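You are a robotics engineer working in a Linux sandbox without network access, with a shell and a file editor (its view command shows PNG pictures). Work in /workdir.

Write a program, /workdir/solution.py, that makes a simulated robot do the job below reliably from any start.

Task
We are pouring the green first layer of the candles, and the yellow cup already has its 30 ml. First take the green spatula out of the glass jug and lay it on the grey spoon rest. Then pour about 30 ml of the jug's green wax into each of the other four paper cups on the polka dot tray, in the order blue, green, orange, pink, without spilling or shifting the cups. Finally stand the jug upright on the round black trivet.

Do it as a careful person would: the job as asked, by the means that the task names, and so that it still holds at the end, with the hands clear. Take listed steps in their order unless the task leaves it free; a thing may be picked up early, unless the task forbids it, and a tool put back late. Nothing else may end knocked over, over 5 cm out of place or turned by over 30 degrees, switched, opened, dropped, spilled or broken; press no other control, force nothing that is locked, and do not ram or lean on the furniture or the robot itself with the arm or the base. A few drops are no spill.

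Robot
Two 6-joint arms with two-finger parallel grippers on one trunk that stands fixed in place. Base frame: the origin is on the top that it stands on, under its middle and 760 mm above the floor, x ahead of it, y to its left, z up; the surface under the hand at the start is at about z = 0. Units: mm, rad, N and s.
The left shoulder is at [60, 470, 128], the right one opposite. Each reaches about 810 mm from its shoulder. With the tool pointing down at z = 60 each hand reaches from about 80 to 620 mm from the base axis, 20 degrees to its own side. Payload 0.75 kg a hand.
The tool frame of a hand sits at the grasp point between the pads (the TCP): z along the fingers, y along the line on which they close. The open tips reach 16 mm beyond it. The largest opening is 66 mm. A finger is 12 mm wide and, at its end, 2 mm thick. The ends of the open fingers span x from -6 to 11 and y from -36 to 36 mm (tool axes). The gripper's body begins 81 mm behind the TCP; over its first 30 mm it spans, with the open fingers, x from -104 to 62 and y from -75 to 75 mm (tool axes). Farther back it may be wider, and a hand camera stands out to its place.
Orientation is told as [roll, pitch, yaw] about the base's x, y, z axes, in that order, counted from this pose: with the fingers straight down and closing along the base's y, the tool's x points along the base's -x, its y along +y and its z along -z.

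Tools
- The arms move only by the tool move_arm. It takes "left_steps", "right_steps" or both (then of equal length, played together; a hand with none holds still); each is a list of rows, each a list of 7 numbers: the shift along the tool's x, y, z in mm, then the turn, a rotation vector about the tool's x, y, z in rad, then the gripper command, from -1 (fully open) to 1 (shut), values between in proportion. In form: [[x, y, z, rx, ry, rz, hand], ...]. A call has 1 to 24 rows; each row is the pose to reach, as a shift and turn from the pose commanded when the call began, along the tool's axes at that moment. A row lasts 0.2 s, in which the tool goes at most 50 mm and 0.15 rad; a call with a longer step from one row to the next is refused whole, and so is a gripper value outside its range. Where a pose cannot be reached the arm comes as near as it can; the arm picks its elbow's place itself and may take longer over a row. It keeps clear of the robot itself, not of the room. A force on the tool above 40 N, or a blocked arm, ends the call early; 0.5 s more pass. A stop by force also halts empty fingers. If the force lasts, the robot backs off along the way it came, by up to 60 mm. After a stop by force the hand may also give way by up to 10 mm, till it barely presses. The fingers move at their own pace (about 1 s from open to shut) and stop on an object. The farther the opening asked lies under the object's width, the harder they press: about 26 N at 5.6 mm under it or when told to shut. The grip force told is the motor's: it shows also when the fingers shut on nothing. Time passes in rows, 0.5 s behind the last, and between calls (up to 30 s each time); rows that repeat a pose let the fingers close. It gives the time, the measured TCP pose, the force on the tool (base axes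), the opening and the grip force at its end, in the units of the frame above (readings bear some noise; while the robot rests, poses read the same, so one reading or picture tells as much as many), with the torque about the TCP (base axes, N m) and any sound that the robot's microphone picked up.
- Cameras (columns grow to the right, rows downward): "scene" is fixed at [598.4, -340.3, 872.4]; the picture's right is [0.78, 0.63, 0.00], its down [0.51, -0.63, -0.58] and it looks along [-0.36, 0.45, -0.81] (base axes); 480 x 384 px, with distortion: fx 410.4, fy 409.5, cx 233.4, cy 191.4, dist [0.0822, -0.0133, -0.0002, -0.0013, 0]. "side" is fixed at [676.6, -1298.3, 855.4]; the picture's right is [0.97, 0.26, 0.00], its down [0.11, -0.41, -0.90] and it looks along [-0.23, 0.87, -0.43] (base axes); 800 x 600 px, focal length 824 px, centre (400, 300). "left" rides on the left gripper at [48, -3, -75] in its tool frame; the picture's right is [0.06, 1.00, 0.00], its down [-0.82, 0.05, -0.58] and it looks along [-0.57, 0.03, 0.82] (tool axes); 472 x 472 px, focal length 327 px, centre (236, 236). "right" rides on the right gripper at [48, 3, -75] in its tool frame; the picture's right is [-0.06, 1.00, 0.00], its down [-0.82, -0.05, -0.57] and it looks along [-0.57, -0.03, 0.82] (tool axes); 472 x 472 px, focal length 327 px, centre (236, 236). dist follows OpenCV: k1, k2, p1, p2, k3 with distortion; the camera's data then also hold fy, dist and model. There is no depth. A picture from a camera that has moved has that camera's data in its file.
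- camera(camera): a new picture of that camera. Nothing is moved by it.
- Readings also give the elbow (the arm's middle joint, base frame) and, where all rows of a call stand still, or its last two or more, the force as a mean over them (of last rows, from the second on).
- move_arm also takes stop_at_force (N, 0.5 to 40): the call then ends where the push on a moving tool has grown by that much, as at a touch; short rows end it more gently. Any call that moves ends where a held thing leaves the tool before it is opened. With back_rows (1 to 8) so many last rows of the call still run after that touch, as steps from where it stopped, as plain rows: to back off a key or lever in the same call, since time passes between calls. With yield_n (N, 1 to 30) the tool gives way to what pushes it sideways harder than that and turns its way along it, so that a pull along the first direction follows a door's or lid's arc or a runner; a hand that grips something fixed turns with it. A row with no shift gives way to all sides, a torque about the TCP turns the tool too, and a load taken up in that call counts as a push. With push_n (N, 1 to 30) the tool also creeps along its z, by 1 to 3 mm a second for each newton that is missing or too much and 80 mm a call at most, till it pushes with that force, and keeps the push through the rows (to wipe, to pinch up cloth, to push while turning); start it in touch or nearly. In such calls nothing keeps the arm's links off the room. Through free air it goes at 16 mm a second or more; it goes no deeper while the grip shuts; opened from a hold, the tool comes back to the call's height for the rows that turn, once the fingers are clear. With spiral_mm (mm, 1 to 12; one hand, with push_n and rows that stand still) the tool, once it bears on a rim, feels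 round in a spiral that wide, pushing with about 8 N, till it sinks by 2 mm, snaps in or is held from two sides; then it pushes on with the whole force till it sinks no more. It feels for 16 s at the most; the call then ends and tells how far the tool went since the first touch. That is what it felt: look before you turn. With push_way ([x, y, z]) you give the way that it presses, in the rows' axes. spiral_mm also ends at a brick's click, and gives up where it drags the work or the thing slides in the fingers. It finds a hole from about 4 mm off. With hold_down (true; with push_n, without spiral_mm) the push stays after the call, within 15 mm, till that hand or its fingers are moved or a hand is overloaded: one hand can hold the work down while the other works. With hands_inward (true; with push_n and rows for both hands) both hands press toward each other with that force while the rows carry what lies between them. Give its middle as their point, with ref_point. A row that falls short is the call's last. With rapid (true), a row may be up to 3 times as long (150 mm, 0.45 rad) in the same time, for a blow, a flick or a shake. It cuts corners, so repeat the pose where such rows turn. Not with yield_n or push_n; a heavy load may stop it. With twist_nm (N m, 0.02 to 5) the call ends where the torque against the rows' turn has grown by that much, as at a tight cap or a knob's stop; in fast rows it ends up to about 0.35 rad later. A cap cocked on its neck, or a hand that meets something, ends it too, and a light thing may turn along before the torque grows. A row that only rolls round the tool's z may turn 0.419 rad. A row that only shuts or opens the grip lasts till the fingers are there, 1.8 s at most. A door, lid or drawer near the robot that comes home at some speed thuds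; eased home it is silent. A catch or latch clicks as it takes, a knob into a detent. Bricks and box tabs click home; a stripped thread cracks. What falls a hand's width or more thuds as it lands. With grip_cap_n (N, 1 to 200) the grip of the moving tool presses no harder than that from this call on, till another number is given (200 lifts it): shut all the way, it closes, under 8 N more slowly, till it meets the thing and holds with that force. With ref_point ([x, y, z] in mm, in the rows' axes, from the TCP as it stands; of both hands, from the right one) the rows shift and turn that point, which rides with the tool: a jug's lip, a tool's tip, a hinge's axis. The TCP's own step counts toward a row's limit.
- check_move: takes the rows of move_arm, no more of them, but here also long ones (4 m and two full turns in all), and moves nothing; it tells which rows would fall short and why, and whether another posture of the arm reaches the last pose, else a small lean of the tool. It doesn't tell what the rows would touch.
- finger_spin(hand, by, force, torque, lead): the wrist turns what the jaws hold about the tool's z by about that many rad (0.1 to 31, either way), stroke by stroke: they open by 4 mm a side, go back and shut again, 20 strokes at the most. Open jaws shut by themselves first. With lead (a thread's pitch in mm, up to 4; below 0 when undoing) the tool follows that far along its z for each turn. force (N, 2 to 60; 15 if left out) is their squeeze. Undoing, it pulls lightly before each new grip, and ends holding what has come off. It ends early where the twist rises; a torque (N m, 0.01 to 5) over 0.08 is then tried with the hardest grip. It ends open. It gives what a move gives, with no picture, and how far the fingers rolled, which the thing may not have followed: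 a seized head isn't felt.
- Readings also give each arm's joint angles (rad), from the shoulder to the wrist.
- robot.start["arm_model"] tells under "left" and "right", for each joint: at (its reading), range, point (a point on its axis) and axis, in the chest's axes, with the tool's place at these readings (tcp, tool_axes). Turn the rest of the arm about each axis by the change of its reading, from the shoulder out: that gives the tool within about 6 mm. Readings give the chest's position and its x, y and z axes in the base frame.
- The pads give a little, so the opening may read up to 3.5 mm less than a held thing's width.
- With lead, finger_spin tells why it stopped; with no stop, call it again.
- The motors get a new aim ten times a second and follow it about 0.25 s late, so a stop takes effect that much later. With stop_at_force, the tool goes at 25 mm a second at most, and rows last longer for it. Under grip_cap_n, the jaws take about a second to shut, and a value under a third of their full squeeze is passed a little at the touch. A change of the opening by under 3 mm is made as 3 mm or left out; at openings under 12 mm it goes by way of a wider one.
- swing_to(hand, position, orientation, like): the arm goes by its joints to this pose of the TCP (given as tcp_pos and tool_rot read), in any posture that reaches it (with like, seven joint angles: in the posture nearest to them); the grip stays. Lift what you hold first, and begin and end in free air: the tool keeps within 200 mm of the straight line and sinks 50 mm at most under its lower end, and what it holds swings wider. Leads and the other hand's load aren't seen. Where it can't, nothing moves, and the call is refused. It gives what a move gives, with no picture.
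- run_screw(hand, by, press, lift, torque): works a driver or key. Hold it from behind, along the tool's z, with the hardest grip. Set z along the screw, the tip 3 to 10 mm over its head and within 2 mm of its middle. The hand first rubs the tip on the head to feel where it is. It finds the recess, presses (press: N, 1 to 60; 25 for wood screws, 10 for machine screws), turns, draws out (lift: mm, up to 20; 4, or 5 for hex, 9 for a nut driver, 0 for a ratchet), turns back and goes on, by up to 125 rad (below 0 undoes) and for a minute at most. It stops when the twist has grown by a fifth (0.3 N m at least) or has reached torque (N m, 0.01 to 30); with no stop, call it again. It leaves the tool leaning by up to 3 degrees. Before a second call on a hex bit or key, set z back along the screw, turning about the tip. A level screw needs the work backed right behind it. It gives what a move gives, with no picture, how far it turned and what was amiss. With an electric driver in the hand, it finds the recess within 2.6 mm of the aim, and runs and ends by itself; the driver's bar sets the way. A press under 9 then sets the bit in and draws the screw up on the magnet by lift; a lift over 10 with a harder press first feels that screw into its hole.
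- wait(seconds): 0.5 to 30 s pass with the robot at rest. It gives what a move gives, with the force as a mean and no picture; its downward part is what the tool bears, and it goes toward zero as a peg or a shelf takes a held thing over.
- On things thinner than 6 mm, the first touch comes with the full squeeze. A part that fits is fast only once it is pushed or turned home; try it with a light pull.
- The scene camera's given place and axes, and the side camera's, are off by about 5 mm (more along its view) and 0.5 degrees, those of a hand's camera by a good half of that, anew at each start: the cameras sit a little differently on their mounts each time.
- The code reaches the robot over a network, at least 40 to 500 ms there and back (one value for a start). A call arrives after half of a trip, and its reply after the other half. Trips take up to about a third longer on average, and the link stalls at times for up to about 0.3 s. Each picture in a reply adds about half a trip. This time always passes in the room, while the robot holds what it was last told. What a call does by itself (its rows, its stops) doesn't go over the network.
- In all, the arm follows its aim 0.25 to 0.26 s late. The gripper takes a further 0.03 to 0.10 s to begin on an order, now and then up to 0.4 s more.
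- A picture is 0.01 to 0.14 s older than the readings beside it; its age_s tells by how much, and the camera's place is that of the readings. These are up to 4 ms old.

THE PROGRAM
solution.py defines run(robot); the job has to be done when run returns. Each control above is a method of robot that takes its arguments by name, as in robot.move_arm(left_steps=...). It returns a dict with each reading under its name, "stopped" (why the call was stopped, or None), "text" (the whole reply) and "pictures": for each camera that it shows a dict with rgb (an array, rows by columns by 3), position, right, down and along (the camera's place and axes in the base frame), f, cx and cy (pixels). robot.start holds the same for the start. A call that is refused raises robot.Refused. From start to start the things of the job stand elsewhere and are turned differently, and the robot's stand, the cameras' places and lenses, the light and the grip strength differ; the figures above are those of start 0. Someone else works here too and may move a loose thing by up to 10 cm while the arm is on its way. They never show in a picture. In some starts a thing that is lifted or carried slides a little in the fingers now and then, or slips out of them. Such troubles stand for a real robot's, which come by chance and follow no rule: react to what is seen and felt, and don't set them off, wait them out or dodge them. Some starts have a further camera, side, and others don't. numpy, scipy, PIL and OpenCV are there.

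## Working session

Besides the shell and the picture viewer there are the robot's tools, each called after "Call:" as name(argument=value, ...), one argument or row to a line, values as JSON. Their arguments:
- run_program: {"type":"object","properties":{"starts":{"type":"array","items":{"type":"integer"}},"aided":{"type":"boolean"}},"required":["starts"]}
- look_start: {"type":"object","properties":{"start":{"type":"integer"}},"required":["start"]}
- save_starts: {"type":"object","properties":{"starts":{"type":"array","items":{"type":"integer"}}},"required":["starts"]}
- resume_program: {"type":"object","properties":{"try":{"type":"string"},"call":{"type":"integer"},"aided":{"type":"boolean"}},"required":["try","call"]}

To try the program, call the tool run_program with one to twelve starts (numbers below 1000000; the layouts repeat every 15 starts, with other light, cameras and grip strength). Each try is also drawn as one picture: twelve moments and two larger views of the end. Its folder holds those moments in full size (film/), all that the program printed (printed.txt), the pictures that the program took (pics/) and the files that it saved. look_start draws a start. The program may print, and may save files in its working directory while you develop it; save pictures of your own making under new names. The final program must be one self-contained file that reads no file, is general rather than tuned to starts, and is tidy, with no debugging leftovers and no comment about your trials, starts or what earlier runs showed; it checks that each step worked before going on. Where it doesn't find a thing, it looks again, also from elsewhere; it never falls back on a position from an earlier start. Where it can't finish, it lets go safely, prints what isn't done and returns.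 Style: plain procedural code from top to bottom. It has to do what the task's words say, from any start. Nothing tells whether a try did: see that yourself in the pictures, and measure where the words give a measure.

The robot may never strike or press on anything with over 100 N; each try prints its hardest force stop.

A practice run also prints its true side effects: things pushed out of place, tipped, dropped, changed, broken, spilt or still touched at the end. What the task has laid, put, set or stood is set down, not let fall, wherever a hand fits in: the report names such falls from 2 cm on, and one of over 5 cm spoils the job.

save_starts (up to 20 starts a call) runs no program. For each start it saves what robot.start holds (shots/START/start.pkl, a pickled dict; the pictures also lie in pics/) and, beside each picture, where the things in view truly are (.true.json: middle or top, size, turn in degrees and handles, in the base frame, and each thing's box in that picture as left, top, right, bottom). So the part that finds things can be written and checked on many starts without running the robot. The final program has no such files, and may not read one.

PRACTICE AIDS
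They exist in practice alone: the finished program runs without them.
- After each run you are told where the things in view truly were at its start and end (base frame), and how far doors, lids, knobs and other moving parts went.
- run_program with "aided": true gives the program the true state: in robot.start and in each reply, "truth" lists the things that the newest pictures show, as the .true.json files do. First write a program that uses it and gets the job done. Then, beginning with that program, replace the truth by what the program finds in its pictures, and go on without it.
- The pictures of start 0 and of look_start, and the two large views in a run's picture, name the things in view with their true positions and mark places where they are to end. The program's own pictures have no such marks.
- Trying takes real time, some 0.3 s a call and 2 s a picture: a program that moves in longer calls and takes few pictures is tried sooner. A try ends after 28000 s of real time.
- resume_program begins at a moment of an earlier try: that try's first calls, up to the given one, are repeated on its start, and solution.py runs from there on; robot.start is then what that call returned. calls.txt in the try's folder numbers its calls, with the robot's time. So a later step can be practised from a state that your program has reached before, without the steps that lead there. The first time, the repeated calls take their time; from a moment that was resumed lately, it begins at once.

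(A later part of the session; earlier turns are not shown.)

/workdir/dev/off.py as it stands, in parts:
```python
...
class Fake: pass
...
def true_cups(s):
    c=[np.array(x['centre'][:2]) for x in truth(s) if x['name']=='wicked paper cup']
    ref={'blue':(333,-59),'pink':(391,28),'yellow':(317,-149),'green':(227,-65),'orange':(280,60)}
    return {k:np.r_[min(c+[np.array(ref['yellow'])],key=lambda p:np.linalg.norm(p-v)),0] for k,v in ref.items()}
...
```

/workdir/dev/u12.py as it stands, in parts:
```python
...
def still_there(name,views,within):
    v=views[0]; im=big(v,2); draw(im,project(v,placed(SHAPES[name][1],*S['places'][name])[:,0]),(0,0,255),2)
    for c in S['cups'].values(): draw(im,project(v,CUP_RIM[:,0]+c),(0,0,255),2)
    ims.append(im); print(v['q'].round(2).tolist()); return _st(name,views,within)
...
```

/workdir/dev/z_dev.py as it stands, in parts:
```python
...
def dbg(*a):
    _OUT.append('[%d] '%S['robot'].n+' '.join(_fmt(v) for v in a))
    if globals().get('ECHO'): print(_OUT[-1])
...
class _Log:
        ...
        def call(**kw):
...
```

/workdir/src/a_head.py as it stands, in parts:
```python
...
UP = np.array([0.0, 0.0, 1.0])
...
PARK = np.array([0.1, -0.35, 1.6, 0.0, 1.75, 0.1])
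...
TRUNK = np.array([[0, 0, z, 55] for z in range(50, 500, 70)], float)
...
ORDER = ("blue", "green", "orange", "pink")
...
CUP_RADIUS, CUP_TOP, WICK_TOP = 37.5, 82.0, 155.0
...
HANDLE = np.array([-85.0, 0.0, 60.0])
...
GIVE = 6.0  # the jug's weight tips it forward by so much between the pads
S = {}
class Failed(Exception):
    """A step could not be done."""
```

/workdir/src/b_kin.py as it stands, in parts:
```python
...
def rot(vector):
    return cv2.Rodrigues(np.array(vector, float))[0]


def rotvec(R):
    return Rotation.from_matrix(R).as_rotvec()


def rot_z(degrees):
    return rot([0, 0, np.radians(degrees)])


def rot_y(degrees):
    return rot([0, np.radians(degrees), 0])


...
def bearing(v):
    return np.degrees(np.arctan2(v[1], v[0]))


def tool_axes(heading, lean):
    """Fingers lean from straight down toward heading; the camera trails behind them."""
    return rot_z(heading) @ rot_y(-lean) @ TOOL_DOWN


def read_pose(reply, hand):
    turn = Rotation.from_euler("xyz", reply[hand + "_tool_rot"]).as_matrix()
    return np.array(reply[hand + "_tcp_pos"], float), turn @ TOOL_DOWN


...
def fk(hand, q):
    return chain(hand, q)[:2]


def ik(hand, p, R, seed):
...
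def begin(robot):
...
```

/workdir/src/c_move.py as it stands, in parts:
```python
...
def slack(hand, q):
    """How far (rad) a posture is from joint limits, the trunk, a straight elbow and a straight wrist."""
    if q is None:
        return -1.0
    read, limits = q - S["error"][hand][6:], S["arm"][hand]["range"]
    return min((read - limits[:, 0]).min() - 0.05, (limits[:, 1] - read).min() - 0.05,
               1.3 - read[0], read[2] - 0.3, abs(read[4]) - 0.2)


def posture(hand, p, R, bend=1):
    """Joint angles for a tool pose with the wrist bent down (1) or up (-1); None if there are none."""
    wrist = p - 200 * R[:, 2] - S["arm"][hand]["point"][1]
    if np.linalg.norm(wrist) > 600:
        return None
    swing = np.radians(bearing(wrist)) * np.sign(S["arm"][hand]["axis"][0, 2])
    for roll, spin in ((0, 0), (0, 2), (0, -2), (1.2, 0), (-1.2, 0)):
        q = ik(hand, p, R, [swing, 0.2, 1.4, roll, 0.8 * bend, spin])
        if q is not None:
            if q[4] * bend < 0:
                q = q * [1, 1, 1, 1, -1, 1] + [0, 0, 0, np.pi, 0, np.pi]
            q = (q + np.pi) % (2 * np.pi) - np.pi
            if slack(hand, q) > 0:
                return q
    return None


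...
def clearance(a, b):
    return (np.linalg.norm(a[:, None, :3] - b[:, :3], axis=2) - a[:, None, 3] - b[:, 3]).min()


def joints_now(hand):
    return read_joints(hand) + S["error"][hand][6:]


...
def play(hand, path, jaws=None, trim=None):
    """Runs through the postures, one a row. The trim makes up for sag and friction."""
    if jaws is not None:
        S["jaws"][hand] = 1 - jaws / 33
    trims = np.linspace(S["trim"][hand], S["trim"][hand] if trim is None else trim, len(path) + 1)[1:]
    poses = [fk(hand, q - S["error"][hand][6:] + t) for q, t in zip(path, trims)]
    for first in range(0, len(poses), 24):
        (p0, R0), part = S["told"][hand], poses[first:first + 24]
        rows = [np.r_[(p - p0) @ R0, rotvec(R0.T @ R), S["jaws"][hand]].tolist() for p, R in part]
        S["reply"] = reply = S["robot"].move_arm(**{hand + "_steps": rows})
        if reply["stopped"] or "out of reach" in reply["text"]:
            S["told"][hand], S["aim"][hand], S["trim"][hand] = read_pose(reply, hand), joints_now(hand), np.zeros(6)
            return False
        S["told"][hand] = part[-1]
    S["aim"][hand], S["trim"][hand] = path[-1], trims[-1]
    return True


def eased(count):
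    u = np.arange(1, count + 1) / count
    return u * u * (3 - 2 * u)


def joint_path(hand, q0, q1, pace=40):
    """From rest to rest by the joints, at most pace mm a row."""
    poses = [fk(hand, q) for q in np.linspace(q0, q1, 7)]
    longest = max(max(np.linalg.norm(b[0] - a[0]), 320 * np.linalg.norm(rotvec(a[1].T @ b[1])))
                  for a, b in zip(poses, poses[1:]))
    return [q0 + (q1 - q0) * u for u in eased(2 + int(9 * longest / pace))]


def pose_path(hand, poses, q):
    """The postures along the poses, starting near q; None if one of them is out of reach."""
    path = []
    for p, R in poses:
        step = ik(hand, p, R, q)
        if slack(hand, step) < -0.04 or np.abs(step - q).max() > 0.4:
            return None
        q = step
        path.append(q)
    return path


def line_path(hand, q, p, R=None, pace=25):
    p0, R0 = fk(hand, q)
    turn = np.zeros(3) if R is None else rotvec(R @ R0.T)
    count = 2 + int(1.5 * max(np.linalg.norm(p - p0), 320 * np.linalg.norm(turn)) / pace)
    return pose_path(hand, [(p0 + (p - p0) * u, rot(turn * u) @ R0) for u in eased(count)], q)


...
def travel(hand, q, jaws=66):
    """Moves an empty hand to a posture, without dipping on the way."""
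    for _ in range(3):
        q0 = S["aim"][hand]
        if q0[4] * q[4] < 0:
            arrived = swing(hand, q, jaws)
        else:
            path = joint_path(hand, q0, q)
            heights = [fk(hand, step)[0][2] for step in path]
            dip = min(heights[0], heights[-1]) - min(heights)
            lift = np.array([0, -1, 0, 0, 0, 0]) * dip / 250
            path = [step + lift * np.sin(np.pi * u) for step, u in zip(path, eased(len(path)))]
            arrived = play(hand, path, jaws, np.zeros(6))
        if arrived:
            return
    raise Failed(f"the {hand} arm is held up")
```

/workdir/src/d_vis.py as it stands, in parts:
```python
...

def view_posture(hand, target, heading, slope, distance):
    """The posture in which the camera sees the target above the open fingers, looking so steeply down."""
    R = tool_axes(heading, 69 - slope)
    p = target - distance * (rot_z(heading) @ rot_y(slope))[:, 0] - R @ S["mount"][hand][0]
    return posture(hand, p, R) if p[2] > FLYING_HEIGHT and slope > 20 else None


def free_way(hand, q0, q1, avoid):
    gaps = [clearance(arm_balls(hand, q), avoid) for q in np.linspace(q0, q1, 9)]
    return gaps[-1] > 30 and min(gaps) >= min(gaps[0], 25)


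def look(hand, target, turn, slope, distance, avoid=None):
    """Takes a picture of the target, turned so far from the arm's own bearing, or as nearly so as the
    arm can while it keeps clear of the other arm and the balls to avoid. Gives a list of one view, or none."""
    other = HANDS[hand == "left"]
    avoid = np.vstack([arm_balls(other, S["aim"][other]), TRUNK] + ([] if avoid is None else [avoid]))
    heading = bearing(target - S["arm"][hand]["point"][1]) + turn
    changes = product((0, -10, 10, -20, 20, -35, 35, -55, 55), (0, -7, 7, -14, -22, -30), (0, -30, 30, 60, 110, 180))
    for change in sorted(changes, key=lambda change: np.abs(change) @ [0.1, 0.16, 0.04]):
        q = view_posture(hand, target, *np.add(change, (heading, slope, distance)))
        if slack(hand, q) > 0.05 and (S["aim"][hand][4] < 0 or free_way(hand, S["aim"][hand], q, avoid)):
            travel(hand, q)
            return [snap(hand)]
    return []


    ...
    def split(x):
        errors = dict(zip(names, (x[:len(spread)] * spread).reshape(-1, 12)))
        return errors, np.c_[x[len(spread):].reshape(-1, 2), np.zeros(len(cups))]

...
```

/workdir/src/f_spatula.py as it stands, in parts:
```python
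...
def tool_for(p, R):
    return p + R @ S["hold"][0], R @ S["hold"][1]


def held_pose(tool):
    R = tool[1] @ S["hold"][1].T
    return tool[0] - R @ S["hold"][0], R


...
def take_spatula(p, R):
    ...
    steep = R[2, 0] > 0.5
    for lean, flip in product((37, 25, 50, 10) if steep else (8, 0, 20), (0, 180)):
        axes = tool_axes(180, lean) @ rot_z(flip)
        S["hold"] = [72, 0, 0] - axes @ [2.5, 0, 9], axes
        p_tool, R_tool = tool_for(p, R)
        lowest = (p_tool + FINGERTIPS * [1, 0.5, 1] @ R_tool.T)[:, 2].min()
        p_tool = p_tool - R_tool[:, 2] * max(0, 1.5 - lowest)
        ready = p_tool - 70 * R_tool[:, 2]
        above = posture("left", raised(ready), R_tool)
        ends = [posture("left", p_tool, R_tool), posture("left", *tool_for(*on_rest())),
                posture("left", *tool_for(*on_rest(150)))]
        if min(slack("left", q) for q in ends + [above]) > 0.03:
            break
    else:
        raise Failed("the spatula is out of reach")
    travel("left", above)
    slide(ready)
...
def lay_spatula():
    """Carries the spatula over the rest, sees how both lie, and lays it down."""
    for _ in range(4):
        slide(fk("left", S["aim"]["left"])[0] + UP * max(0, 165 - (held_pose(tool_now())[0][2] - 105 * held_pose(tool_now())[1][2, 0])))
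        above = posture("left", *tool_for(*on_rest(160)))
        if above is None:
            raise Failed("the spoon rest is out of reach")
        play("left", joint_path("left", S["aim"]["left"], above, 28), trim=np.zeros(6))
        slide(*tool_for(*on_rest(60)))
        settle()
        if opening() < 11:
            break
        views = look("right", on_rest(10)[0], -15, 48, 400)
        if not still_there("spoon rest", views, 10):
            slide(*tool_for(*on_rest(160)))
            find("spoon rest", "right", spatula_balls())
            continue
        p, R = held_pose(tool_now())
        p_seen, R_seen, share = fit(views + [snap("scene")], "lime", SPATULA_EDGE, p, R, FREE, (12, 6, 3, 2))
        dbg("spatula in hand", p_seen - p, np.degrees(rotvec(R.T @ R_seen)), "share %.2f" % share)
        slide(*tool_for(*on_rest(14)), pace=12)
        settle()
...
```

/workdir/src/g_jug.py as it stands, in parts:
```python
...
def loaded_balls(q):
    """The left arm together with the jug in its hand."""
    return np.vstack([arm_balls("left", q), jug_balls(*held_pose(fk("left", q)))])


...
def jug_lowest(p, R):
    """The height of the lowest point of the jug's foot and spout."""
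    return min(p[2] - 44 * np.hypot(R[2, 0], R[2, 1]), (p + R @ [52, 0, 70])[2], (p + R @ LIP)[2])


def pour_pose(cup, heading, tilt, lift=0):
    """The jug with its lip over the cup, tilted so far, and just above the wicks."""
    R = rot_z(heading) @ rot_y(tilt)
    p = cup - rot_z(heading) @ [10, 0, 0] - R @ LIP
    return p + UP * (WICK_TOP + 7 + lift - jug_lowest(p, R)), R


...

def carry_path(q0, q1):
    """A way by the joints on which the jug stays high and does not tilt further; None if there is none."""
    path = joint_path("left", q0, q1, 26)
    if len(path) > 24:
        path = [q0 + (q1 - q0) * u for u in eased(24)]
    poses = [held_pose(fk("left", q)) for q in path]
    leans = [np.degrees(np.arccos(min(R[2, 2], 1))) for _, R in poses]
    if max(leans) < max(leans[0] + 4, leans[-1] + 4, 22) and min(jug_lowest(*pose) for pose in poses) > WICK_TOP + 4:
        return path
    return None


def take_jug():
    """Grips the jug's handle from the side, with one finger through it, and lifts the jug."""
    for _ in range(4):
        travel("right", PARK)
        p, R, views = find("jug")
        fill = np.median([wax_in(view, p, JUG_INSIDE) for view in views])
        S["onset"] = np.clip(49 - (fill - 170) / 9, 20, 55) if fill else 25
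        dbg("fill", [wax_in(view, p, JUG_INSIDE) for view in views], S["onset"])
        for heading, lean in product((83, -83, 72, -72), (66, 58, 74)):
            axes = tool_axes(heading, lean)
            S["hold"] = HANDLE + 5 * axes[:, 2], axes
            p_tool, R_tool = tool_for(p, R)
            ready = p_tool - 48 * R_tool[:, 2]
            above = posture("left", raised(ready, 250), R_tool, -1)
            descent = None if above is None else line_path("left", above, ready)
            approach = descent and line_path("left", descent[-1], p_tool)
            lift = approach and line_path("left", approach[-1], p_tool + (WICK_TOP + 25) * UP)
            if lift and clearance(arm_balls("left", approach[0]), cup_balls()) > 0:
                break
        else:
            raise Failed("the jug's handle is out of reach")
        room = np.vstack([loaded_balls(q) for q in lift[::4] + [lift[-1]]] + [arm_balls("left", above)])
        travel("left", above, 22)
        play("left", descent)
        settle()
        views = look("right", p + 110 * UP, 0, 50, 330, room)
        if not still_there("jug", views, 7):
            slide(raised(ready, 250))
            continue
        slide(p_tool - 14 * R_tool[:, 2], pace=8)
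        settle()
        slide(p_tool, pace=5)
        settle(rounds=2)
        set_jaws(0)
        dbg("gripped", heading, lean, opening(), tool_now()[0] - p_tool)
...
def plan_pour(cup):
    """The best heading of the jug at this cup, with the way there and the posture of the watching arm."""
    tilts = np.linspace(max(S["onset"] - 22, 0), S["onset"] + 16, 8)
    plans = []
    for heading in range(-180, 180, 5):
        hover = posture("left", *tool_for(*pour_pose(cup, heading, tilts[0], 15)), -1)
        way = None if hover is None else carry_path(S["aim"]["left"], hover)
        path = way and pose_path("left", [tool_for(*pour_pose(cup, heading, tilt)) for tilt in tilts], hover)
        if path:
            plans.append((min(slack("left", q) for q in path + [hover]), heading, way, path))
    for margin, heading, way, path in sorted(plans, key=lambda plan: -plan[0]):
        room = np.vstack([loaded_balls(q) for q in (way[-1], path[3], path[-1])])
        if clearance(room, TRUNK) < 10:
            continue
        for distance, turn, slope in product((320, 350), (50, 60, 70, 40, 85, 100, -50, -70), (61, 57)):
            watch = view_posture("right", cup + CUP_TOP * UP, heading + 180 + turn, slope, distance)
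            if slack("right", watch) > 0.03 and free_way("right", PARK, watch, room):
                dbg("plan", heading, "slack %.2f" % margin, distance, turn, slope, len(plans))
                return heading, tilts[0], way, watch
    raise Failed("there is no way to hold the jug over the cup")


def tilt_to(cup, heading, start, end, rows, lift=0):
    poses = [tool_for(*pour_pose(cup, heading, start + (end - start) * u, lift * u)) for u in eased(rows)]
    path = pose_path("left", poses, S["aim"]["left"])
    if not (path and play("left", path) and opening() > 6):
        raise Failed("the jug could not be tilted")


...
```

```bash
cd /workdir; cat > dev/v2.py <<'E'
exec(open('/workdir/dev/off.py').read())
r=Fake(); r.start=pickle.load(open('/workdir/shots/1/start.pkl','rb')); begin(r)
def pst(p,R,bend):
    wrist = p - 200 * R[:, 2] - S["arm"]['left']["point"][1]
    sw=-np.radians(bearing(wrist))
    for roll,spin in ((0,0),(0,2),(0,-2),(1.2,0),(-1.2,0)):
        q=ik('left',p,R,[sw,.2,1.4,roll,.8*bend,spin])
        if q is not None:
            if q[4]*bend<0: q=q*[1,1,1,1,-1,1]+[0,0,0,np.pi,0,np.pi]
            return (q+np.pi)%(2*np.pi)-np.pi
gh,gl=float(sys.argv[1]),float(sys.argv[2])
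axes=tool_axes(gh,gl); S["hold"] = HANDLE + rot_y(-GIVE) @ (5 * axes[:, 2]), rot_y(-GIVE) @ axes
print('pick',np.round(pst(*tool_for(np.array([435,157,0.]),rot_z(-132)),-1),2).tolist(),np.round(pst(*tool_for(np.array([435,157,180.]),rot_z(-132)),-1),2).tolist())
for name,c,tl in (('blue',(333,-59),(35,48,56)),('green',(209,-100),(40,54,62)),('green',(246,-29),(40,54,62)),('orange',(282,50),(45,60,68)),('pink',(391,28),(50,66,76))):
    print(name,c)
    for h in range(-200,-80,8):
        s=''
        for t in tl:
            q=pst(*tool_for(*pour_pose(np.r_[c,0.],h,t)),-1)
            s+='  | '+('   none' if q is None else ' '.join('%5.2f'%v for v in q[[0,2,3,4,5]]))
        if s.count('none')<3: print('  ',h,s)
print('trivet')
for h in range(-200,-60,8):
    s=''
    for z in (180,18):
        q=pst(*tool_for(np.array([580,40,z]),rot_z(h)),-1)
        s+='  | '+('   none' if q is None else ' '.join('%5.2f'%v for v in q[[0,2,3,4,5]]))
    if s.count('none')<2: print('  ',h,s)
E
python dev/v2.py 83 66
```

```text
pick [0.33, 0.39, 2.15, -0.88, -0.7, 0.61] [0.33, 0.0, 1.95, -1.73, -0.53, 1.62]
blue (333, -59)
   -192   |    none  |    none  |  0.77  0.69 -2.20 -0.91  1.18
   -184   |  0.71  0.42 -2.28 -1.07  1.66  |  0.75  0.78 -2.25 -0.85  1.36  |  0.78  0.94 -2.21 -0.72  1.18
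   -176   |  0.72  0.85 -2.27 -0.84  1.59  |  0.76  1.02 -2.29 -0.67  1.39  |  0.80  1.13 -2.28 -0.55  1.25
   -168   |  0.73  1.09 -2.30 -0.66  1.63  |  0.79  1.19 -2.39 -0.51  1.51  |  0.83  1.27 -2.43 -0.40  1.43
   -160   |  0.75  1.27 -2.40 -0.49  1.76  |  0.82  1.33 -2.61 -0.36  1.77  |  0.87  1.38 -2.81 -0.28  1.84
   -152   |  0.79  1.41 -2.64 -0.35  2.03  |  0.86  1.44 -3.10 -0.28  2.30  |  0.92  1.46  2.78 -0.25  2.58
   -144   |  0.84  1.52  3.13 -0.27  2.60  |  0.92  1.52  2.56 -0.31  2.97  |  0.97  1.52  2.26 -0.36 -3.13
   -136   |  0.90  1.61  2.50 -0.32 -3.00  |  0.98  1.57  2.19 -0.44 -2.88  |  1.04  1.55  2.03 -0.52 -2.85
   -128   |  0.97  1.67  2.16 -0.46 -2.59  |  1.05  1.60  2.03 -0.62 -2.66  |  1.10  1.56  1.94 -0.71 -2.71
   -120   |  1.05  1.70  2.02 -0.64 -2.38  |  1.12  1.60  1.96 -0.81 -2.53  |  1.17  1.55  1.91 -0.90 -2.61
   -112   |  1.13  1.70  1.97 -0.84 -2.24  |  1.19  1.58  1.93 -1.00 -2.44  |  1.23  1.51  1.90 -1.09 -2.55
   -104   |  1.21  1.67  1.95 -1.05 -2.15  |  1.26  1.53  1.93 -1.20 -2.37  |  1.29  1.44  1.91 -1.28 -2.50
   -96   |  1.28  1.62  1.96 -1.24 -2.08  |  1.31  1.46  1.94 -1.38 -2.32  |  1.33  1.35  1.92 -1.46 -2.46
   -88   |  1.35  1.54  1.98 -1.44 -2.02  |  1.36  1.36  1.96 -1.57 -2.28  |  1.37  1.23  1.93 -1.64 -2.44
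green (209, -100)
   -200   |  0.94  0.45 -2.26 -1.07  1.55  |  0.98  0.86 -2.20 -0.82  1.19  |  1.01  1.03 -2.13 -0.70  0.98
   -192   |  0.95  0.85 -2.25 -0.84  1.49  |  1.00  1.07 -2.23 -0.65  1.23  |  1.03  1.19 -2.18 -0.53  1.04
   -184   |  0.96  1.08 -2.29 -0.67  1.52  |  1.02  1.23 -2.33 -0.48  1.34  |  1.07  1.32 -2.32 -0.37  1.21
   -176   |  0.98  1.26 -2.38 -0.50  1.64  |  1.06  1.35 -2.55 -0.34  1.60  |  1.11  1.41 -2.72 -0.23  1.64
   -168   |  1.02  1.40 -2.61 -0.36  1.90  |  1.10  1.45 -3.09 -0.25  2.17  |  1.16  1.49  2.72 -0.21  2.53
   -160   |  1.06  1.51 -3.10 -0.27  2.45  |  1.15  1.52  2.51 -0.28  2.91  |  1.21  1.54  2.16 -0.33  3.14
   -152   |  1.12  1.59  2.55 -0.31  3.13  |  1.22  1.57  2.14 -0.42 -2.95  |  1.27  1.57  1.96 -0.50 -2.89
   -144   |  1.19  1.65  2.18 -0.44 -2.72  |  1.28  1.60  1.99 -0.60 -2.74  |  1.34  1.57  1.89 -0.69 -2.77
   -136   |  1.26  1.68  2.03 -0.62 -2.49  |  1.35  1.60  1.93 -0.79 -2.62  |  1.40  1.55  1.87 -0.88 -2.69
   -128   |  1.34  1.68  1.97 -0.82 -2.36  |  1.42  1.57  1.91 -0.99 -2.54  |  1.46  1.51  1.86 -1.07 -2.64
   -120   |  1.42  1.66  1.95 -1.02 -2.26  |  1.48  1.52  1.91 -1.18 -2.48  |  1.51  1.44  1.87 -1.26 -2.60
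   -112   |  1.49  1.61  1.95 -1.22 -2.19  |  1.53  1.45  1.92 -1.37 -2.43  |  1.55  1.35  1.89 -1.44 -2.57
   -104   |  1.55  1.54  1.97 -1.41 -2.13  |  1.58  1.35  1.93 -1.55 -2.40  |  1.59  1.23  1.90 -1.62 -2.55
   -96   |  1.60  1.43  1.99 -1.59 -2.09  |  1.61  1.22  1.95 -1.73 -2.38  |  1.61  1.08  1.90 -1.79 -2.55
   -88   |  1.64  1.30  2.01 -1.77 -2.05  |  1.63  1.06  1.95 -1.90 -2.38  |  1.63  0.89  1.89 -1.96 -2.58
green (246, -29)
   -200   |  0.80  0.86 -2.11 -1.07  1.29  |  0.84  1.12 -2.04 -0.89  0.97  |  0.86  1.26 -1.97 -0.79  0.76
   -192   |  0.80  1.09 -2.11 -0.91  1.27  |  0.85  1.28 -2.05 -0.73  0.99  |  0.88  1.40 -1.98 -0.63  0.79
   -184   |  0.80  1.28 -2.12 -0.75  1.29  |  0.86  1.42 -2.09 -0.57  1.05  |  0.90  1.51 -2.02 -0.46  0.86
   -176   |  0.82  1.43 -2.15 -0.59  1.36  |  0.89  1.54 -2.17 -0.42  1.17  |  0.94  1.61 -2.14 -0.30  1.03
   -168   |  0.84  1.56 -2.25 -0.44  1.49  |  0.93  1.64 -2.43 -0.27  1.47  |  0.99  1.69 -2.65 -0.16  1.58
   -160   |  0.88  1.68 -2.50 -0.29  1.79  |  0.98  1.71  3.11 -0.18  2.27  |  1.05  1.75  2.41 -0.17  2.85
   -152   |  0.94  1.76  3.13 -0.21  2.50  |  1.05  1.77  2.30 -0.26  3.13  |  1.11  1.78  1.97 -0.34 -2.94
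   -144   |  1.01  1.83  2.39 -0.29 -2.98  |  1.12  1.81  2.01 -0.44 -2.80  |  1.19  1.80  1.86 -0.53 -2.76
   -136   |  1.09  1.88  2.08 -0.46 -2.60  |  1.20  1.83  1.91 -0.64 -2.64  |  1.26  1.80  1.83 -0.73 -2.67
   -128   |  1.18  1.90  1.97 -0.66 -2.41  |  1.28  1.82  1.88 -0.84 -2.54  |  1.33  1.78  1.83 -0.94 -2.60
   -120   |  1.27  1.90  1.93 -0.87 -2.29  |  1.35  1.79  1.88 -1.04 -2.46  |  1.40  1.73  1.84 -1.13 -2.55
   -112   |  1.36  1.87  1.93 -1.08 -2.19  |  1.42  1.74  1.89 -1.24 -2.40  |  1.45  1.67  1.86 -1.32 -2.51
   -104   |  1.44  1.82  1.94 -1.29 -2.12  |  1.48  1.67  1.92 -1.43 -2.35  |  1.50  1.59  1.89 -1.50 -2.47
   -96   |  1.51  1.74  1.97 -1.48 -2.05  |  1.52  1.58  1.94 -1.60 -2.30  |  1.53  1.48  1.92 -1.67 -2.45
   -88   |  1.56  1.65  2.01 -1.65 -1.99  |  1.56  1.47  1.97 -1.77 -2.27  |  1.55  1.36  1.94 -1.83 -2.42
orange (282, 50)
   -200   |  0.65  1.14 -2.01 -1.12  1.02  |  0.68  1.39 -1.91 -0.96  0.67  |  0.70  1.52 -1.82 -0.88  0.45
   -192   |  0.64  1.31 -2.00 -0.98  1.02  |  0.68  1.51 -1.90 -0.81  0.68  |  0.71  1.63 -1.80 -0.73  0.45
   -184   |  0.63  1.46 -2.00 -0.84  1.03  |  0.69  1.63 -1.90 -0.66  0.71  |  0.73  1.73 -1.78 -0.57  0.48
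   -176   |  0.64  1.59 -2.01 -0.69  1.07  |  0.72  1.73 -1.92 -0.50  0.77  |  0.77  1.82 -1.78 -0.40  0.52
   -168   |  0.66  1.71 -2.05 -0.54  1.15  |  0.75  1.82 -2.00 -0.34  0.89  |  0.82  1.89 -1.85 -0.22  0.64
   -160   |  0.69  1.81 -2.16 -0.39  1.31  |  0.81  1.89 -2.34 -0.17  1.29  |  0.88  1.94 -2.84 -0.05  1.67
   -152   |  0.74  1.90 -2.49 -0.24  1.69  |  0.87  1.95  2.61 -0.13  2.68  |  0.95  1.98  1.84 -0.20 -2.95
   -144   |  0.80  1.97  2.92 -0.19  2.63  |  0.95  1.99  2.00 -0.30 -2.93  |  1.03  2.00  1.74 -0.41 -2.79
   -136   |  0.89  2.02  2.24 -0.32 -2.90  |  1.04  2.01  1.86 -0.51 -2.74  |  1.12  2.00  1.73 -0.62 -2.71
   -128   |  0.99  2.05  2.01 -0.52 -2.60  |  1.13  2.01  1.83 -0.73 -2.63  |  1.20  1.99  1.75 -0.84 -2.66
   -120   |  1.09  2.06  1.93 -0.74 -2.44  |  1.22  1.99  1.83 -0.94 -2.55  |  1.28  1.95  1.77 -1.04 -2.61
   -112   |  1.20  2.05  1.91 -0.97 -2.33  |  1.30  1.95  1.84 -1.15 -2.49  |  1.34  1.90  1.80 -1.23 -2.57
   -104   |  1.30  2.01  1.92 -1.18 -2.24  |  1.36  1.89  1.87 -1.34 -2.43  |  1.39  1.83  1.84 -1.42 -2.53
   -96   |  1.38  1.96  1.94 -1.39 -2.16  |  1.41  1.82  1.90 -1.52 -2.38  |  1.43  1.75  1.88 -1.59 -2.50
   -88   |  1.44  1.89  1.98 -1.57 -2.09  |  1.45  1.73  1.94 -1.69 -2.34  |  1.46  1.65  1.91 -1.75 -2.46
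pink (391, 28)
   -200   |    none  |  0.59  0.85 -1.97 -1.07  0.73  |  0.61  1.13 -1.84 -0.96  0.39
   -192   |  0.56  0.57 -2.12 -1.16  1.20  |  0.59  1.05 -1.97 -0.91  0.70  |  0.62  1.28 -1.81 -0.80  0.37
   -184   |  0.56  0.89 -2.11 -0.97  1.14  |  0.60  1.22 -1.96 -0.75  0.70  |  0.64  1.41 -1.78 -0.63  0.36
   -176   |  0.56  1.10 -2.12 -0.80  1.14  |  0.62  1.35 -1.97 -0.58  0.73  |  0.67  1.51 -1.75 -0.46  0.36
   -168   |  0.57  1.27 -2.15 -0.64  1.18  |  0.65  1.47 -2.02 -0.42  0.81  |  0.71  1.59 -1.73 -0.28  0.37
   -160   |  0.60  1.41 -2.23 -0.48  1.29  |  0.69  1.56 -2.18 -0.25  1.01  |  0.76  1.66 -1.79 -0.10  0.47
   -152   |  0.63  1.52 -2.42 -0.33  1.53  |  0.74  1.63 -2.95 -0.12  1.82  |  0.82  1.70  1.67 -0.10 -2.94
   -144   |  0.68  1.62 -2.95 -0.22  2.10  |  0.80  1.68  2.16 -0.20  3.04  |  0.88  1.73  1.62 -0.29 -2.84
   -136   |  0.73  1.69  2.54 -0.25  2.95  |  0.86  1.71  1.88 -0.38 -2.91  |  0.95  1.73  1.64 -0.49 -2.80
   -128   |  0.80  1.74  2.13 -0.40 -2.86  |  0.93  1.72  1.81 -0.57 -2.78  |  1.01  1.72  1.67 -0.69 -2.78
   -120   |  0.88  1.77  1.98 -0.58 -2.65  |  1.00  1.71  1.80 -0.77 -2.71  |  1.07  1.68  1.70 -0.88 -2.76
   -112   |  0.96  1.77  1.92 -0.78 -2.52  |  1.06  1.68  1.81 -0.97 -2.66  |  1.13  1.62  1.74 -1.07 -2.75
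   -104   |  1.04  1.75  1.90 -0.98 -2.43  |  1.12  1.62  1.83 -1.16 -2.62  |  1.17  1.55  1.77 -1.25 -2.74
   -96   |  1.11  1.70  1.91 -1.18 -2.36  |  1.17  1.55  1.85 -1.34 -2.59  |  1.20  1.45  1.80 -1.43 -2.73
   -88   |  1.17  1.64  1.93 -1.37 -2.31  |  1.21  1.46  1.87 -1.52 -2.57  |  1.23  1.34  1.82 -1.59 -2.73
trivet
   -152   |    none  |  0.39  0.76 -1.90 -0.83  1.73
   -144   |  0.41  0.72 -2.21 -0.83  2.19  |  0.41  1.02 -1.76 -0.65  1.60
   -136   |  0.44  0.96 -2.22 -0.63  2.21  |  0.44  1.21 -1.57 -0.49  1.46
   -128   |  0.47  1.13 -2.31 -0.45  2.32  |  0.47  1.35 -1.28 -0.34  1.23
   -120   |  0.52  1.25 -2.56 -0.29  2.63  |  0.52  1.46 -0.75 -0.23  0.78
   -112   |  0.57  1.33  3.05 -0.21 -2.93  |  0.57  1.53  0.09 -0.22  0.03
   -104   |  0.63  1.38  2.34 -0.28 -2.16  |  0.63  1.58  0.74 -0.30 -0.51
   -96   |  0.70  1.39  2.06 -0.44 -1.82  |  0.70  1.59  1.10 -0.44 -0.77
   -88   |  0.76  1.37  1.97 -0.62 -1.66  |  0.76  1.57  1.34 -0.59 -0.90
   -80   |  0.82  1.32  1.95 -0.81 -1.58  |  0.82  1.52  1.51 -0.74 -0.98
   -72   |  0.87  1.24  1.95 -1.00 -1.53  |  0.87  1.45  1.65 -0.90 -1.03
   -64   |  0.92  1.11  1.96 -1.19 -1.50  |  0.92  1.33  1.77 -1.07 -1.06
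```

```bash
cd /workdir; cp -r src dev/src_v1; python - <<'E'
import re
f='src/c_move.py'; s=open(f).read()
s=s.replace('''               1.3 - read[0], read[2] - 0.3, abs(read[4]) - 0.2)''','''               1.45 - read[0], 0.6 * (read[2] - 0.7), abs(read[4]) - 0.15)''')
s=s.replace('''def posture(hand, p, R, bend=1):
    """Joint angles for a tool pose with the wrist bent down (1) or up (-1); None if there are none."""''','''def posture(hand, p, R):
    """Joint angles for a tool pose, with the wrist's angle above zero; None if there are none."""''')
s=s.replace("0.8 * bend","0.8").replace("if q[4] * bend < 0:","if q[4] < 0:")
s=s.replace('''S["told"][hand], S["aim"][hand], S["trim"][hand] = read_pose(reply, hand), joints_now(hand), np.zeros(6)
            return False''','''S["told"][hand], S["aim"][hand] = read_pose(reply, hand), joints_now(hand)
            return False''')
a=s.index('def joint_path'); b=s.index('def pose_path')
s=s[:a]+'''def timed(hand, path, pace):
    """Rows along the postures, at most pace mm long, that come to rest at the end of each call."""
    poses = [fk(hand, q) for q in path]
    steps = [max(np.linalg.norm(b[0] - a[0]), 320 * np.linalg.norm(rotvec(a[1].T @ b[1])), 130 * turn, 1e-6)
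             for a, b, turn in zip(poses, poses[1:], np.abs(np.diff(path, axis=0)).max(1))]
    run = np.r_[0, np.cumsum(steps)]
    count = 2 + int(1.5 * run[-1] / pace)
    calls = -(-count // 24)
    shares = np.concatenate([call + eased(min(count, 24)) for call in range(calls)]) / calls
    return list(np.transpose([np.interp(shares * run[-1], run, angles) for angles in np.transpose(path)]))


'''+s[b:]
s=s.replace('''    count = 2 + int(1.5 * max(np.linalg.norm(p - p0), 320 * np.linalg.norm(turn)) / pace)
    return pose_path(hand, [(p0 + (p - p0) * u, rot(turn * u) @ R0) for u in eased(count)], q)''','''    count = 2 + int(max(np.linalg.norm(p - p0), 320 * np.linalg.norm(turn)) / 6)
    path = pose_path(hand, [(p0 + (p - p0) * u, rot(turn * u) @ R0) for u in np.linspace(0, 1, count)], q)
    return path and timed(hand, path, pace)''')
s=s.replace('''            path = joint_path(hand, q0, q)
            heights = [fk(hand, step)[0][2] for step in path]
            dip = min(heights[0], heights[-1]) - min(heights)
            lift = np.array([0, -1, 0, 0, 0, 0]) * dip / 250
            path = [step + lift * np.sin(np.pi * u) for step, u in zip(path, eased(len(path)))]
            arrived = play(hand, path, jaws, np.zeros(6))''','''            path = np.linspace(q0, q, 13)
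            heights = [fk(hand, step)[0][2] for step in path]
            path[:, 1] -= (min(heights[0], heights[-1]) - min(heights)) / 250 * np.sin(np.linspace(0, np.pi, 13))
            arrived = play(hand, timed(hand, path, 42), jaws, np.zeros(6))''')
open(f,'w').write(s)
f='src/d_vis.py'; s=open(f).read()
s=s.replace('''if slack(hand, q) > 0.05 and (S["aim"][hand][4] < 0 or free_way(hand, S["aim"][hand], q, avoid)):''','''if slack(hand, q) > 0.17 and free_way(hand, S["aim"][hand], q, avoid):''')
open(f,'w').write(s)
f='src/f_spatula.py'; s=open(f).read()
s=s.replace('''joint_path("left", S["aim"]["left"], above, 28)''','''timed("left", np.linspace(S["aim"]["left"], above, 9), 28)''')
s=s.replace('still_there("spoon rest", views, 10)','still_there("spoon rest", views, 15)')
open(f,'w').write(s)
f='src/g_jug.py'; s=open(f).read()
a=s.index('def carry_path'); b=s.index('def take_jug')
s=s[:a]+'''def carry_path(p, R):
    """The way on which the jug gets to this pose above the wicks; None if there is none."""
    path = line_path("left", S["aim"]["left"], *tool_for(p, R), 22)
    return path if path and min(jug_lowest(*held_pose(fk("left", q))) for q in path) > WICK_TOP else None


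'''+s[b:]
s=s.replace(', R_tool, -1)',', R_tool)').replace('still_there("jug", views, 7)','still_there("jug", views, 12)')
s=s.replace('np.clip(49 - (fill - 170) / 9, 20, 55)','np.clip(49.5 - (fill - 138) / 9, 20, 55)')
a=s.index('    plans = []\n    for heading in range(-180, 180, 5):\n        hover'); b=s.index('def tilt_to')
s=s[:a]+'''    plans = []
    for heading in range(-180, 180, 5):
        poses = [tool_for(*pour_pose(cup, heading, tilt)) for tilt in tilts]
        first = posture("left", *poses[0])
        path = first is not None and pose_path("left", poses, first)
        if path:
            plans.append((min(slack("left", q) for q in path), heading, path))
    for margin, heading, path in sorted(plans, key=lambda plan: -plan[0]):
        room = np.vstack([loaded_balls(q) for q in (path[0], path[4], path[-1])])
        way = clearance(room, TRUNK) > 20 and carry_path(*pour_pose(cup, heading, tilts[0], 15))
        for distance, turn, slope in product((320, 350), (0, 20, -20, 40, -40, 60, -60, 85, -85), (61, 57)) if way else ():
            watch = view_posture("right", cup + CUP_TOP * UP, heading + 180 + turn, slope, distance)
            if slack("right", watch) > 0.15 and free_way("right", PARK, watch, room):
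                dbg("plan", heading, "slack %.2f" % margin, distance, turn, slope, len(way), "way %.2f" % min(slack("left", q) for q in way), "watch %.2f" % slack("right", watch))
                return heading, tilts[0], way, watch
    raise Failed("there is no way to hold the jug over the cup")


'''+s[b:]
s=s.replace('''        way = None if hover is None else carry_path(S["aim"]["left"], hover)
        descent = way and line_path("left", hover, p_tool)''','''        way = hover is not None and carry_path(trivet + (WICK_TOP + 10) * UP, rot_z(heading))
        descent = way and line_path("left", hover, p_tool)''')
open(f,'w').write(s)
E
cat > dev/sim.py <<'E'
# kinematic dry run of the planners
exec(open('/workdir/dev/off.py').read())
np.set_printoptions(precision=2)
class Sim:
    Refused=type('Refused',(Exception,),{}); n=0; truth=[]; marks=[]
    def __init__(s): s.start=pickle.load(open('/workdir/shots/1/start.pkl','rb'))
r=Sim(); begin(r); S['cups']=true_cups(int(sys.argv[1]) if len(sys.argv)>1 else 1); S['onset']=49
axes=tool_axes(83,66); S["hold"] = HANDLE + rot_y(-GIVE) @ (5 * axes[:, 2]), rot_y(-GIVE) @ axes
S['aim']['left']=posture('left',*tool_for(np.array([435,157,180.]),rot_z(-132))); print(S['aim']['left'],fk('right',PARK)[0],fk('left',PARK)[0])
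for n in ORDER:
    t=time.time(); h,tl,way,w=plan_pour(S['cups'][n]); S['aim']['left']=way[-1]; S['onset']+=6; print(n,len(way),way[-1],w,time.time()-t)
    if n=='blue': print(np.array(way)[::2])
E
python dev/sim.py 7; python dev/sim.py 1 | grep -E "plan|^[a-z]"
```

```text
[ 0.33  0.    1.95  1.41  0.53 -1.52] [ 324.91 -443.66  326.93] [324.89 443.22 326.99]
[0] plan -125 slack 0.26 320 0 57 24 way 0.02 watch 0.45
blue 24 [ 0.95  0.06  1.69 -0.92  0.45  0.63] [ 0.99 -0.05  1.45 -0.01  1.54  0.03] 0.2922401428222656
[[ 0.34 -0.    1.95  1.41  0.52 -1.52]
 [ 0.38 -0.01  1.95  1.37  0.46 -1.49]
 [ 0.47 -0.03  1.94  1.25  0.35 -1.38]
 [ 0.55 -0.04  1.92  1.02  0.25 -1.16]
 [ 0.61 -0.04  1.9   0.74  0.2  -0.9 ]
 [ 0.65 -0.04  1.89  0.44  0.18 -0.61]
 [ 0.69 -0.03  1.87  0.12  0.17 -0.31]
 [ 0.73 -0.02  1.85 -0.18  0.19 -0.01]
 [ 0.78 -0.01  1.83 -0.45  0.23  0.25]
 [ 0.84  0.    1.79 -0.69  0.29  0.46]
 [ 0.91  0.03  1.73 -0.85  0.39  0.59]
 [ 0.95  0.05  1.7  -0.91  0.44  0.63]]
[0] plan -160 slack 0.12 320 40 57 16 way 0.14 watch 0.18
green 16 [ 1.02  0.21  1.47  0.3   0.34 -0.84] [ 1.27 -0.36  1.75 -0.04  1.54  0.21] 0.38114166259765625
[0] plan -130 slack 0.19 320 40 57 16 way 0.13 watch 0.18
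orange 16 [ 0.9  -0.28  2.02 -0.88  0.41  0.34] [ 1.02  0.29  1.    0.11  1.68 -0.53] 0.4678635597229004
[0] plan -125 slack 0.26 320 0 57 24 way 0.02 watch 0.45
blue 24 [ 0.95  0.06  1.69 -0.92  0.45  0.63] [ 0.99 -0.05  1.45 -0.01  1.54  0.03] 0.28946614265441895
[0] plan 175 slack 0.19 320 60 61 48 way 0.11 watch 0.24
green 48 [ 0.82  0.51  1.01  0.94  0.87 -1.6 ] [ 1.21 -0.08  1.45 -0.03  1.64  0.24] 0.37668514251708984
[0] plan -130 slack 0.20 350 0 57 48 way 0.11 watch 0.16
orange 48 [ 0.87 -0.3   2.04 -0.84  0.39  0.29] [ 1.28  0.25  0.96 -0.08  1.73  0.39] 0.4570307731628418Traceback (most recent call last):
  File "/workdir/dev/sim.py", line 11, in <module>
    t=time.time(); h,tl,way,w=plan_pour(S['cups'][n]); S['aim']['left']=way[-1]; S['onset']+=6; print(n,len(way),way[-1],w,time.time()-t)
                              ~~~~~~~~~^^^^^^^^^^^^^^
  File "/workdir/src/g_jug.py", line 105, in plan_pour
    raise Failed("there is no way to hold the jug over the cup")
Failed: there is no way to hold the jug over the cup
Traceback (most recent call last):
  File "/workdir/dev/sim.py", line 11, in <module>
    t=time.time(); h,tl,way,w=plan_pour(S['cups'][n]); S['aim']['left']=way[-1]; S['onset']+=6; print(n,len(way),way[-1],w,time.time()-t)
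                              ~~~~~~~~~^^^^^^^^^^^^^^
  File "/workdir/src/g_jug.py", line 105, in plan_pour
    raise Failed("there is no way to hold the jug over the cup")
Failed: there is no way to hold the jug over the cup
```

```bash
cd /workdir; python - <<'E'
f='src/c_move.py'; s=open(f).read()
s=s.replace('''(limits[:, 1] - read).min() - 0.05,
               1.45 - read[0], 0.6''','''(limits[:, 1] - read).min() - 0.05,
               0.6''').replace("from joint limits, the trunk, a straight","from joint limits, a straight")
open(f,'w').write(s)
f='src/d_vis.py'; s=open(f).read()
s=s.replace('''def view_posture(hand, target, heading, slope, distance):
    """The posture in which the camera sees the target above the open fingers, looking so steeply down."""
    R = tool_axes(heading, 69 - slope)''','''def view_posture(hand, target, heading, slope, distance, above=14):
    """The posture in which the camera, looking so steeply down, sees the target so far above its middle."""
    R = tool_axes(heading, 55 + above - slope)''')
open(f,'w').write(s)
f='src/g_jug.py'; s=open(f).read()
s=s.replace('tilts = np.linspace(max(S["onset"] - 22, 0), S["onset"] + 16, 8)','tilts = np.linspace(0, S["onset"] + 20, 12)')
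s=s.replace('(path[0], path[4], path[-1])','(path[0], path[4], path[8], path[-1])')
s=s.replace('heading + 180 + turn, slope, distance)','heading + 180 + turn, slope, distance, 22)')
s=s.replace('pour_pose(cup, heading, tilts[0], 15)','pour_pose(cup, heading, 0, 10)')
open(f,'w').write(s)
E
python dev/sim.py 7; python dev/sim.py 1 | grep -E "plan|^[a-z]"
```

```text
[ 0.33  0.    1.95  1.41  0.53 -1.52] [ 324.91 -443.66  326.93] [324.89 443.22 326.99]
[0] plan -145 slack 0.13 320 0 57 15 way 0.26 watch 0.45
blue 15 [ 0.7   0.28  1.59  1.26  0.41 -1.3 ] [ 1.17 -0.06  1.45 -0.18  1.45  0.55] 0.5867705345153809
[[ 0.33  0.    1.95  1.41  0.53 -1.52]
 [ 0.38  0.02  1.93  1.41  0.51 -1.51]
 [ 0.44  0.06  1.89  1.41  0.48 -1.5 ]
 [ 0.52  0.1   1.83  1.39  0.45 -1.46]
 [ 0.59  0.16  1.76  1.36  0.43 -1.42]
 [ 0.65  0.22  1.68  1.32  0.42 -1.36]
 [ 0.69  0.27  1.62  1.28  0.41 -1.32]
 [ 0.7   0.28  1.59  1.26  0.41 -1.3 ]]
[0] plan -160 slack 0.12 320 20 61 10 way 0.26 watch 0.55
green 10 [ 0.91  0.3   1.58  1.26  0.46 -1.32] [ 1.43 -0.25  1.61 -0.18  1.57  0.71] 0.5691463947296143
[0] plan -145 slack 0.13 320 0 57 15 way 0.26 watch 0.45
blue 15 [ 0.7   0.28  1.59  1.26  0.41 -1.3 ] [ 1.17 -0.06  1.45 -0.18  1.45  0.55] 0.4289712905883789
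[0] plan 175 slack 0.13 320 20 61 17 way 0.14 watch 0.33
green 17 [ 0.76  0.69  0.93  1.14  1.09 -1.29] [ 1.45  0.08  1.24 -0.26  1.71  1.13] 0.41013407707214355Traceback (most recent call last):
  File "/workdir/dev/sim.py", line 11, in <module>
    t=time.time(); h,tl,way,w=plan_pour(S['cups'][n]); S['aim']['left']=way[-1]; S['onset']+=6; print(n,len(way),way[-1],w,time.time()-t)
                              ~~~~~~~~~^^^^^^^^^^^^^^
  File "/workdir/src/g_jug.py", line 105, in plan_pour
    raise Failed("there is no way to hold the jug over the cup")
Failed: there is no way to hold the jug over the cup
Traceback (most recent call last):
  File "/workdir/dev/sim.py", line 11, in <module>
    t=time.time(); h,tl,way,w=plan_pour(S['cups'][n]); S['aim']['left']=way[-1]; S['onset']+=6; print(n,len(way),way[-1],w,time.time()-t)
                              ~~~~~~~~~^^^^^^^^^^^^^^
  File "/workdir/src/g_jug.py", line 105, in plan_pour
    raise Failed("there is no way to hold the jug over the cup")
Failed: there is no way to hold the jug over the cup
```

```bash
cd /workdir; cat > dev/v3.py <<'E'
src=open('/workdir/dev/v2.py').read().split("print('pick'")[0]; exec(src)
for c in ((435,157),(400,50),(380,30),(300,0)):
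  for z in (170,210,250,290):
    s=''
    for t in (0,20):
        Q=[(h,pst(*tool_for(np.r_[c,z],rot_z(h)@rot_y(t)),1)) for h in range(-170,-80,3)]
        h,q=min(((h,q) for h,q in Q if q is not None),key=lambda a:a[1][4])
        s+=f'   | {h} '+' '.join('%5.2f'%v for v in q)
    print(c,z,s)
E
python dev/v3.py 83 66
```

```text
(435, 157) 170    | -110  0.53 -0.15  2.15 -2.84  0.03  2.96   | -122  0.58 -0.12  2.02 -0.06  0.11 -0.21
(435, 157) 210    | -110  0.53 -0.20  2.06 -0.09  0.11  0.20   | -122  0.58 -0.16  1.91 -0.03  0.25 -0.24
(435, 157) 250    | -110  0.53 -0.23  1.95 -0.04  0.25  0.16   | -122  0.58 -0.17  1.80 -0.02  0.38 -0.25
(435, 157) 290    | -110  0.53 -0.24  1.83 -0.03  0.38  0.14   | -122  0.58 -0.17  1.66 -0.01  0.52 -0.25
(400, 50) 170    | -122  0.74  0.02  1.97 -2.14  0.01  2.26   | -134  0.78  0.04  1.82 -0.02  0.14 -0.25
(400, 50) 210    | -122  0.74 -0.03  1.88 -0.10  0.13  0.21   | -134  0.78  0.01  1.72 -0.01  0.27 -0.26
(400, 50) 250    | -122  0.74 -0.06  1.77 -0.05  0.26  0.16   | -134  0.78  0.00  1.60 -0.01  0.40 -0.26
(400, 50) 290    | -122  0.74 -0.07  1.65 -0.03  0.39  0.15   | -134  0.78  0.01  1.47 -0.00  0.54 -0.26
(380, 30) 170    | -125  0.79  0.03  1.95 -1.95  0.01  2.07   | -137  0.83  0.06  1.81 -0.02  0.14 -0.25
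(380, 30) 210    | -125  0.79 -0.02  1.86 -0.10  0.13  0.22   | -137  0.83  0.03  1.71 -0.01  0.27 -0.26
(380, 30) 250    | -125  0.79 -0.04  1.76 -0.05  0.26  0.17   | -137  0.83  0.01  1.59 -0.01  0.40 -0.26
(380, 30) 290    | -125  0.79 -0.05  1.64 -0.03  0.39  0.15   | -137  0.83  0.02  1.45 -0.01  0.54 -0.26
(300, 0) 170    | -134  0.94 -0.02  2.01 -2.81  0.02  2.93   | -146  0.99  0.00  1.87  0.02  0.13 -0.29
(300, 0) 210    | -134  0.94 -0.07  1.92 -0.05  0.12  0.16   | -146  0.99 -0.03  1.77  0.01  0.26 -0.28
(300, 0) 250    | -134  0.94 -0.10  1.82 -0.02  0.25  0.14   | -146  0.99 -0.04  1.65  0.01  0.39 -0.28
(300, 0) 290    | -134  0.94 -0.11  1.70 -0.01  0.39  0.13   | -146  0.99 -0.04  1.52  0.00  0.53 -0.27
```

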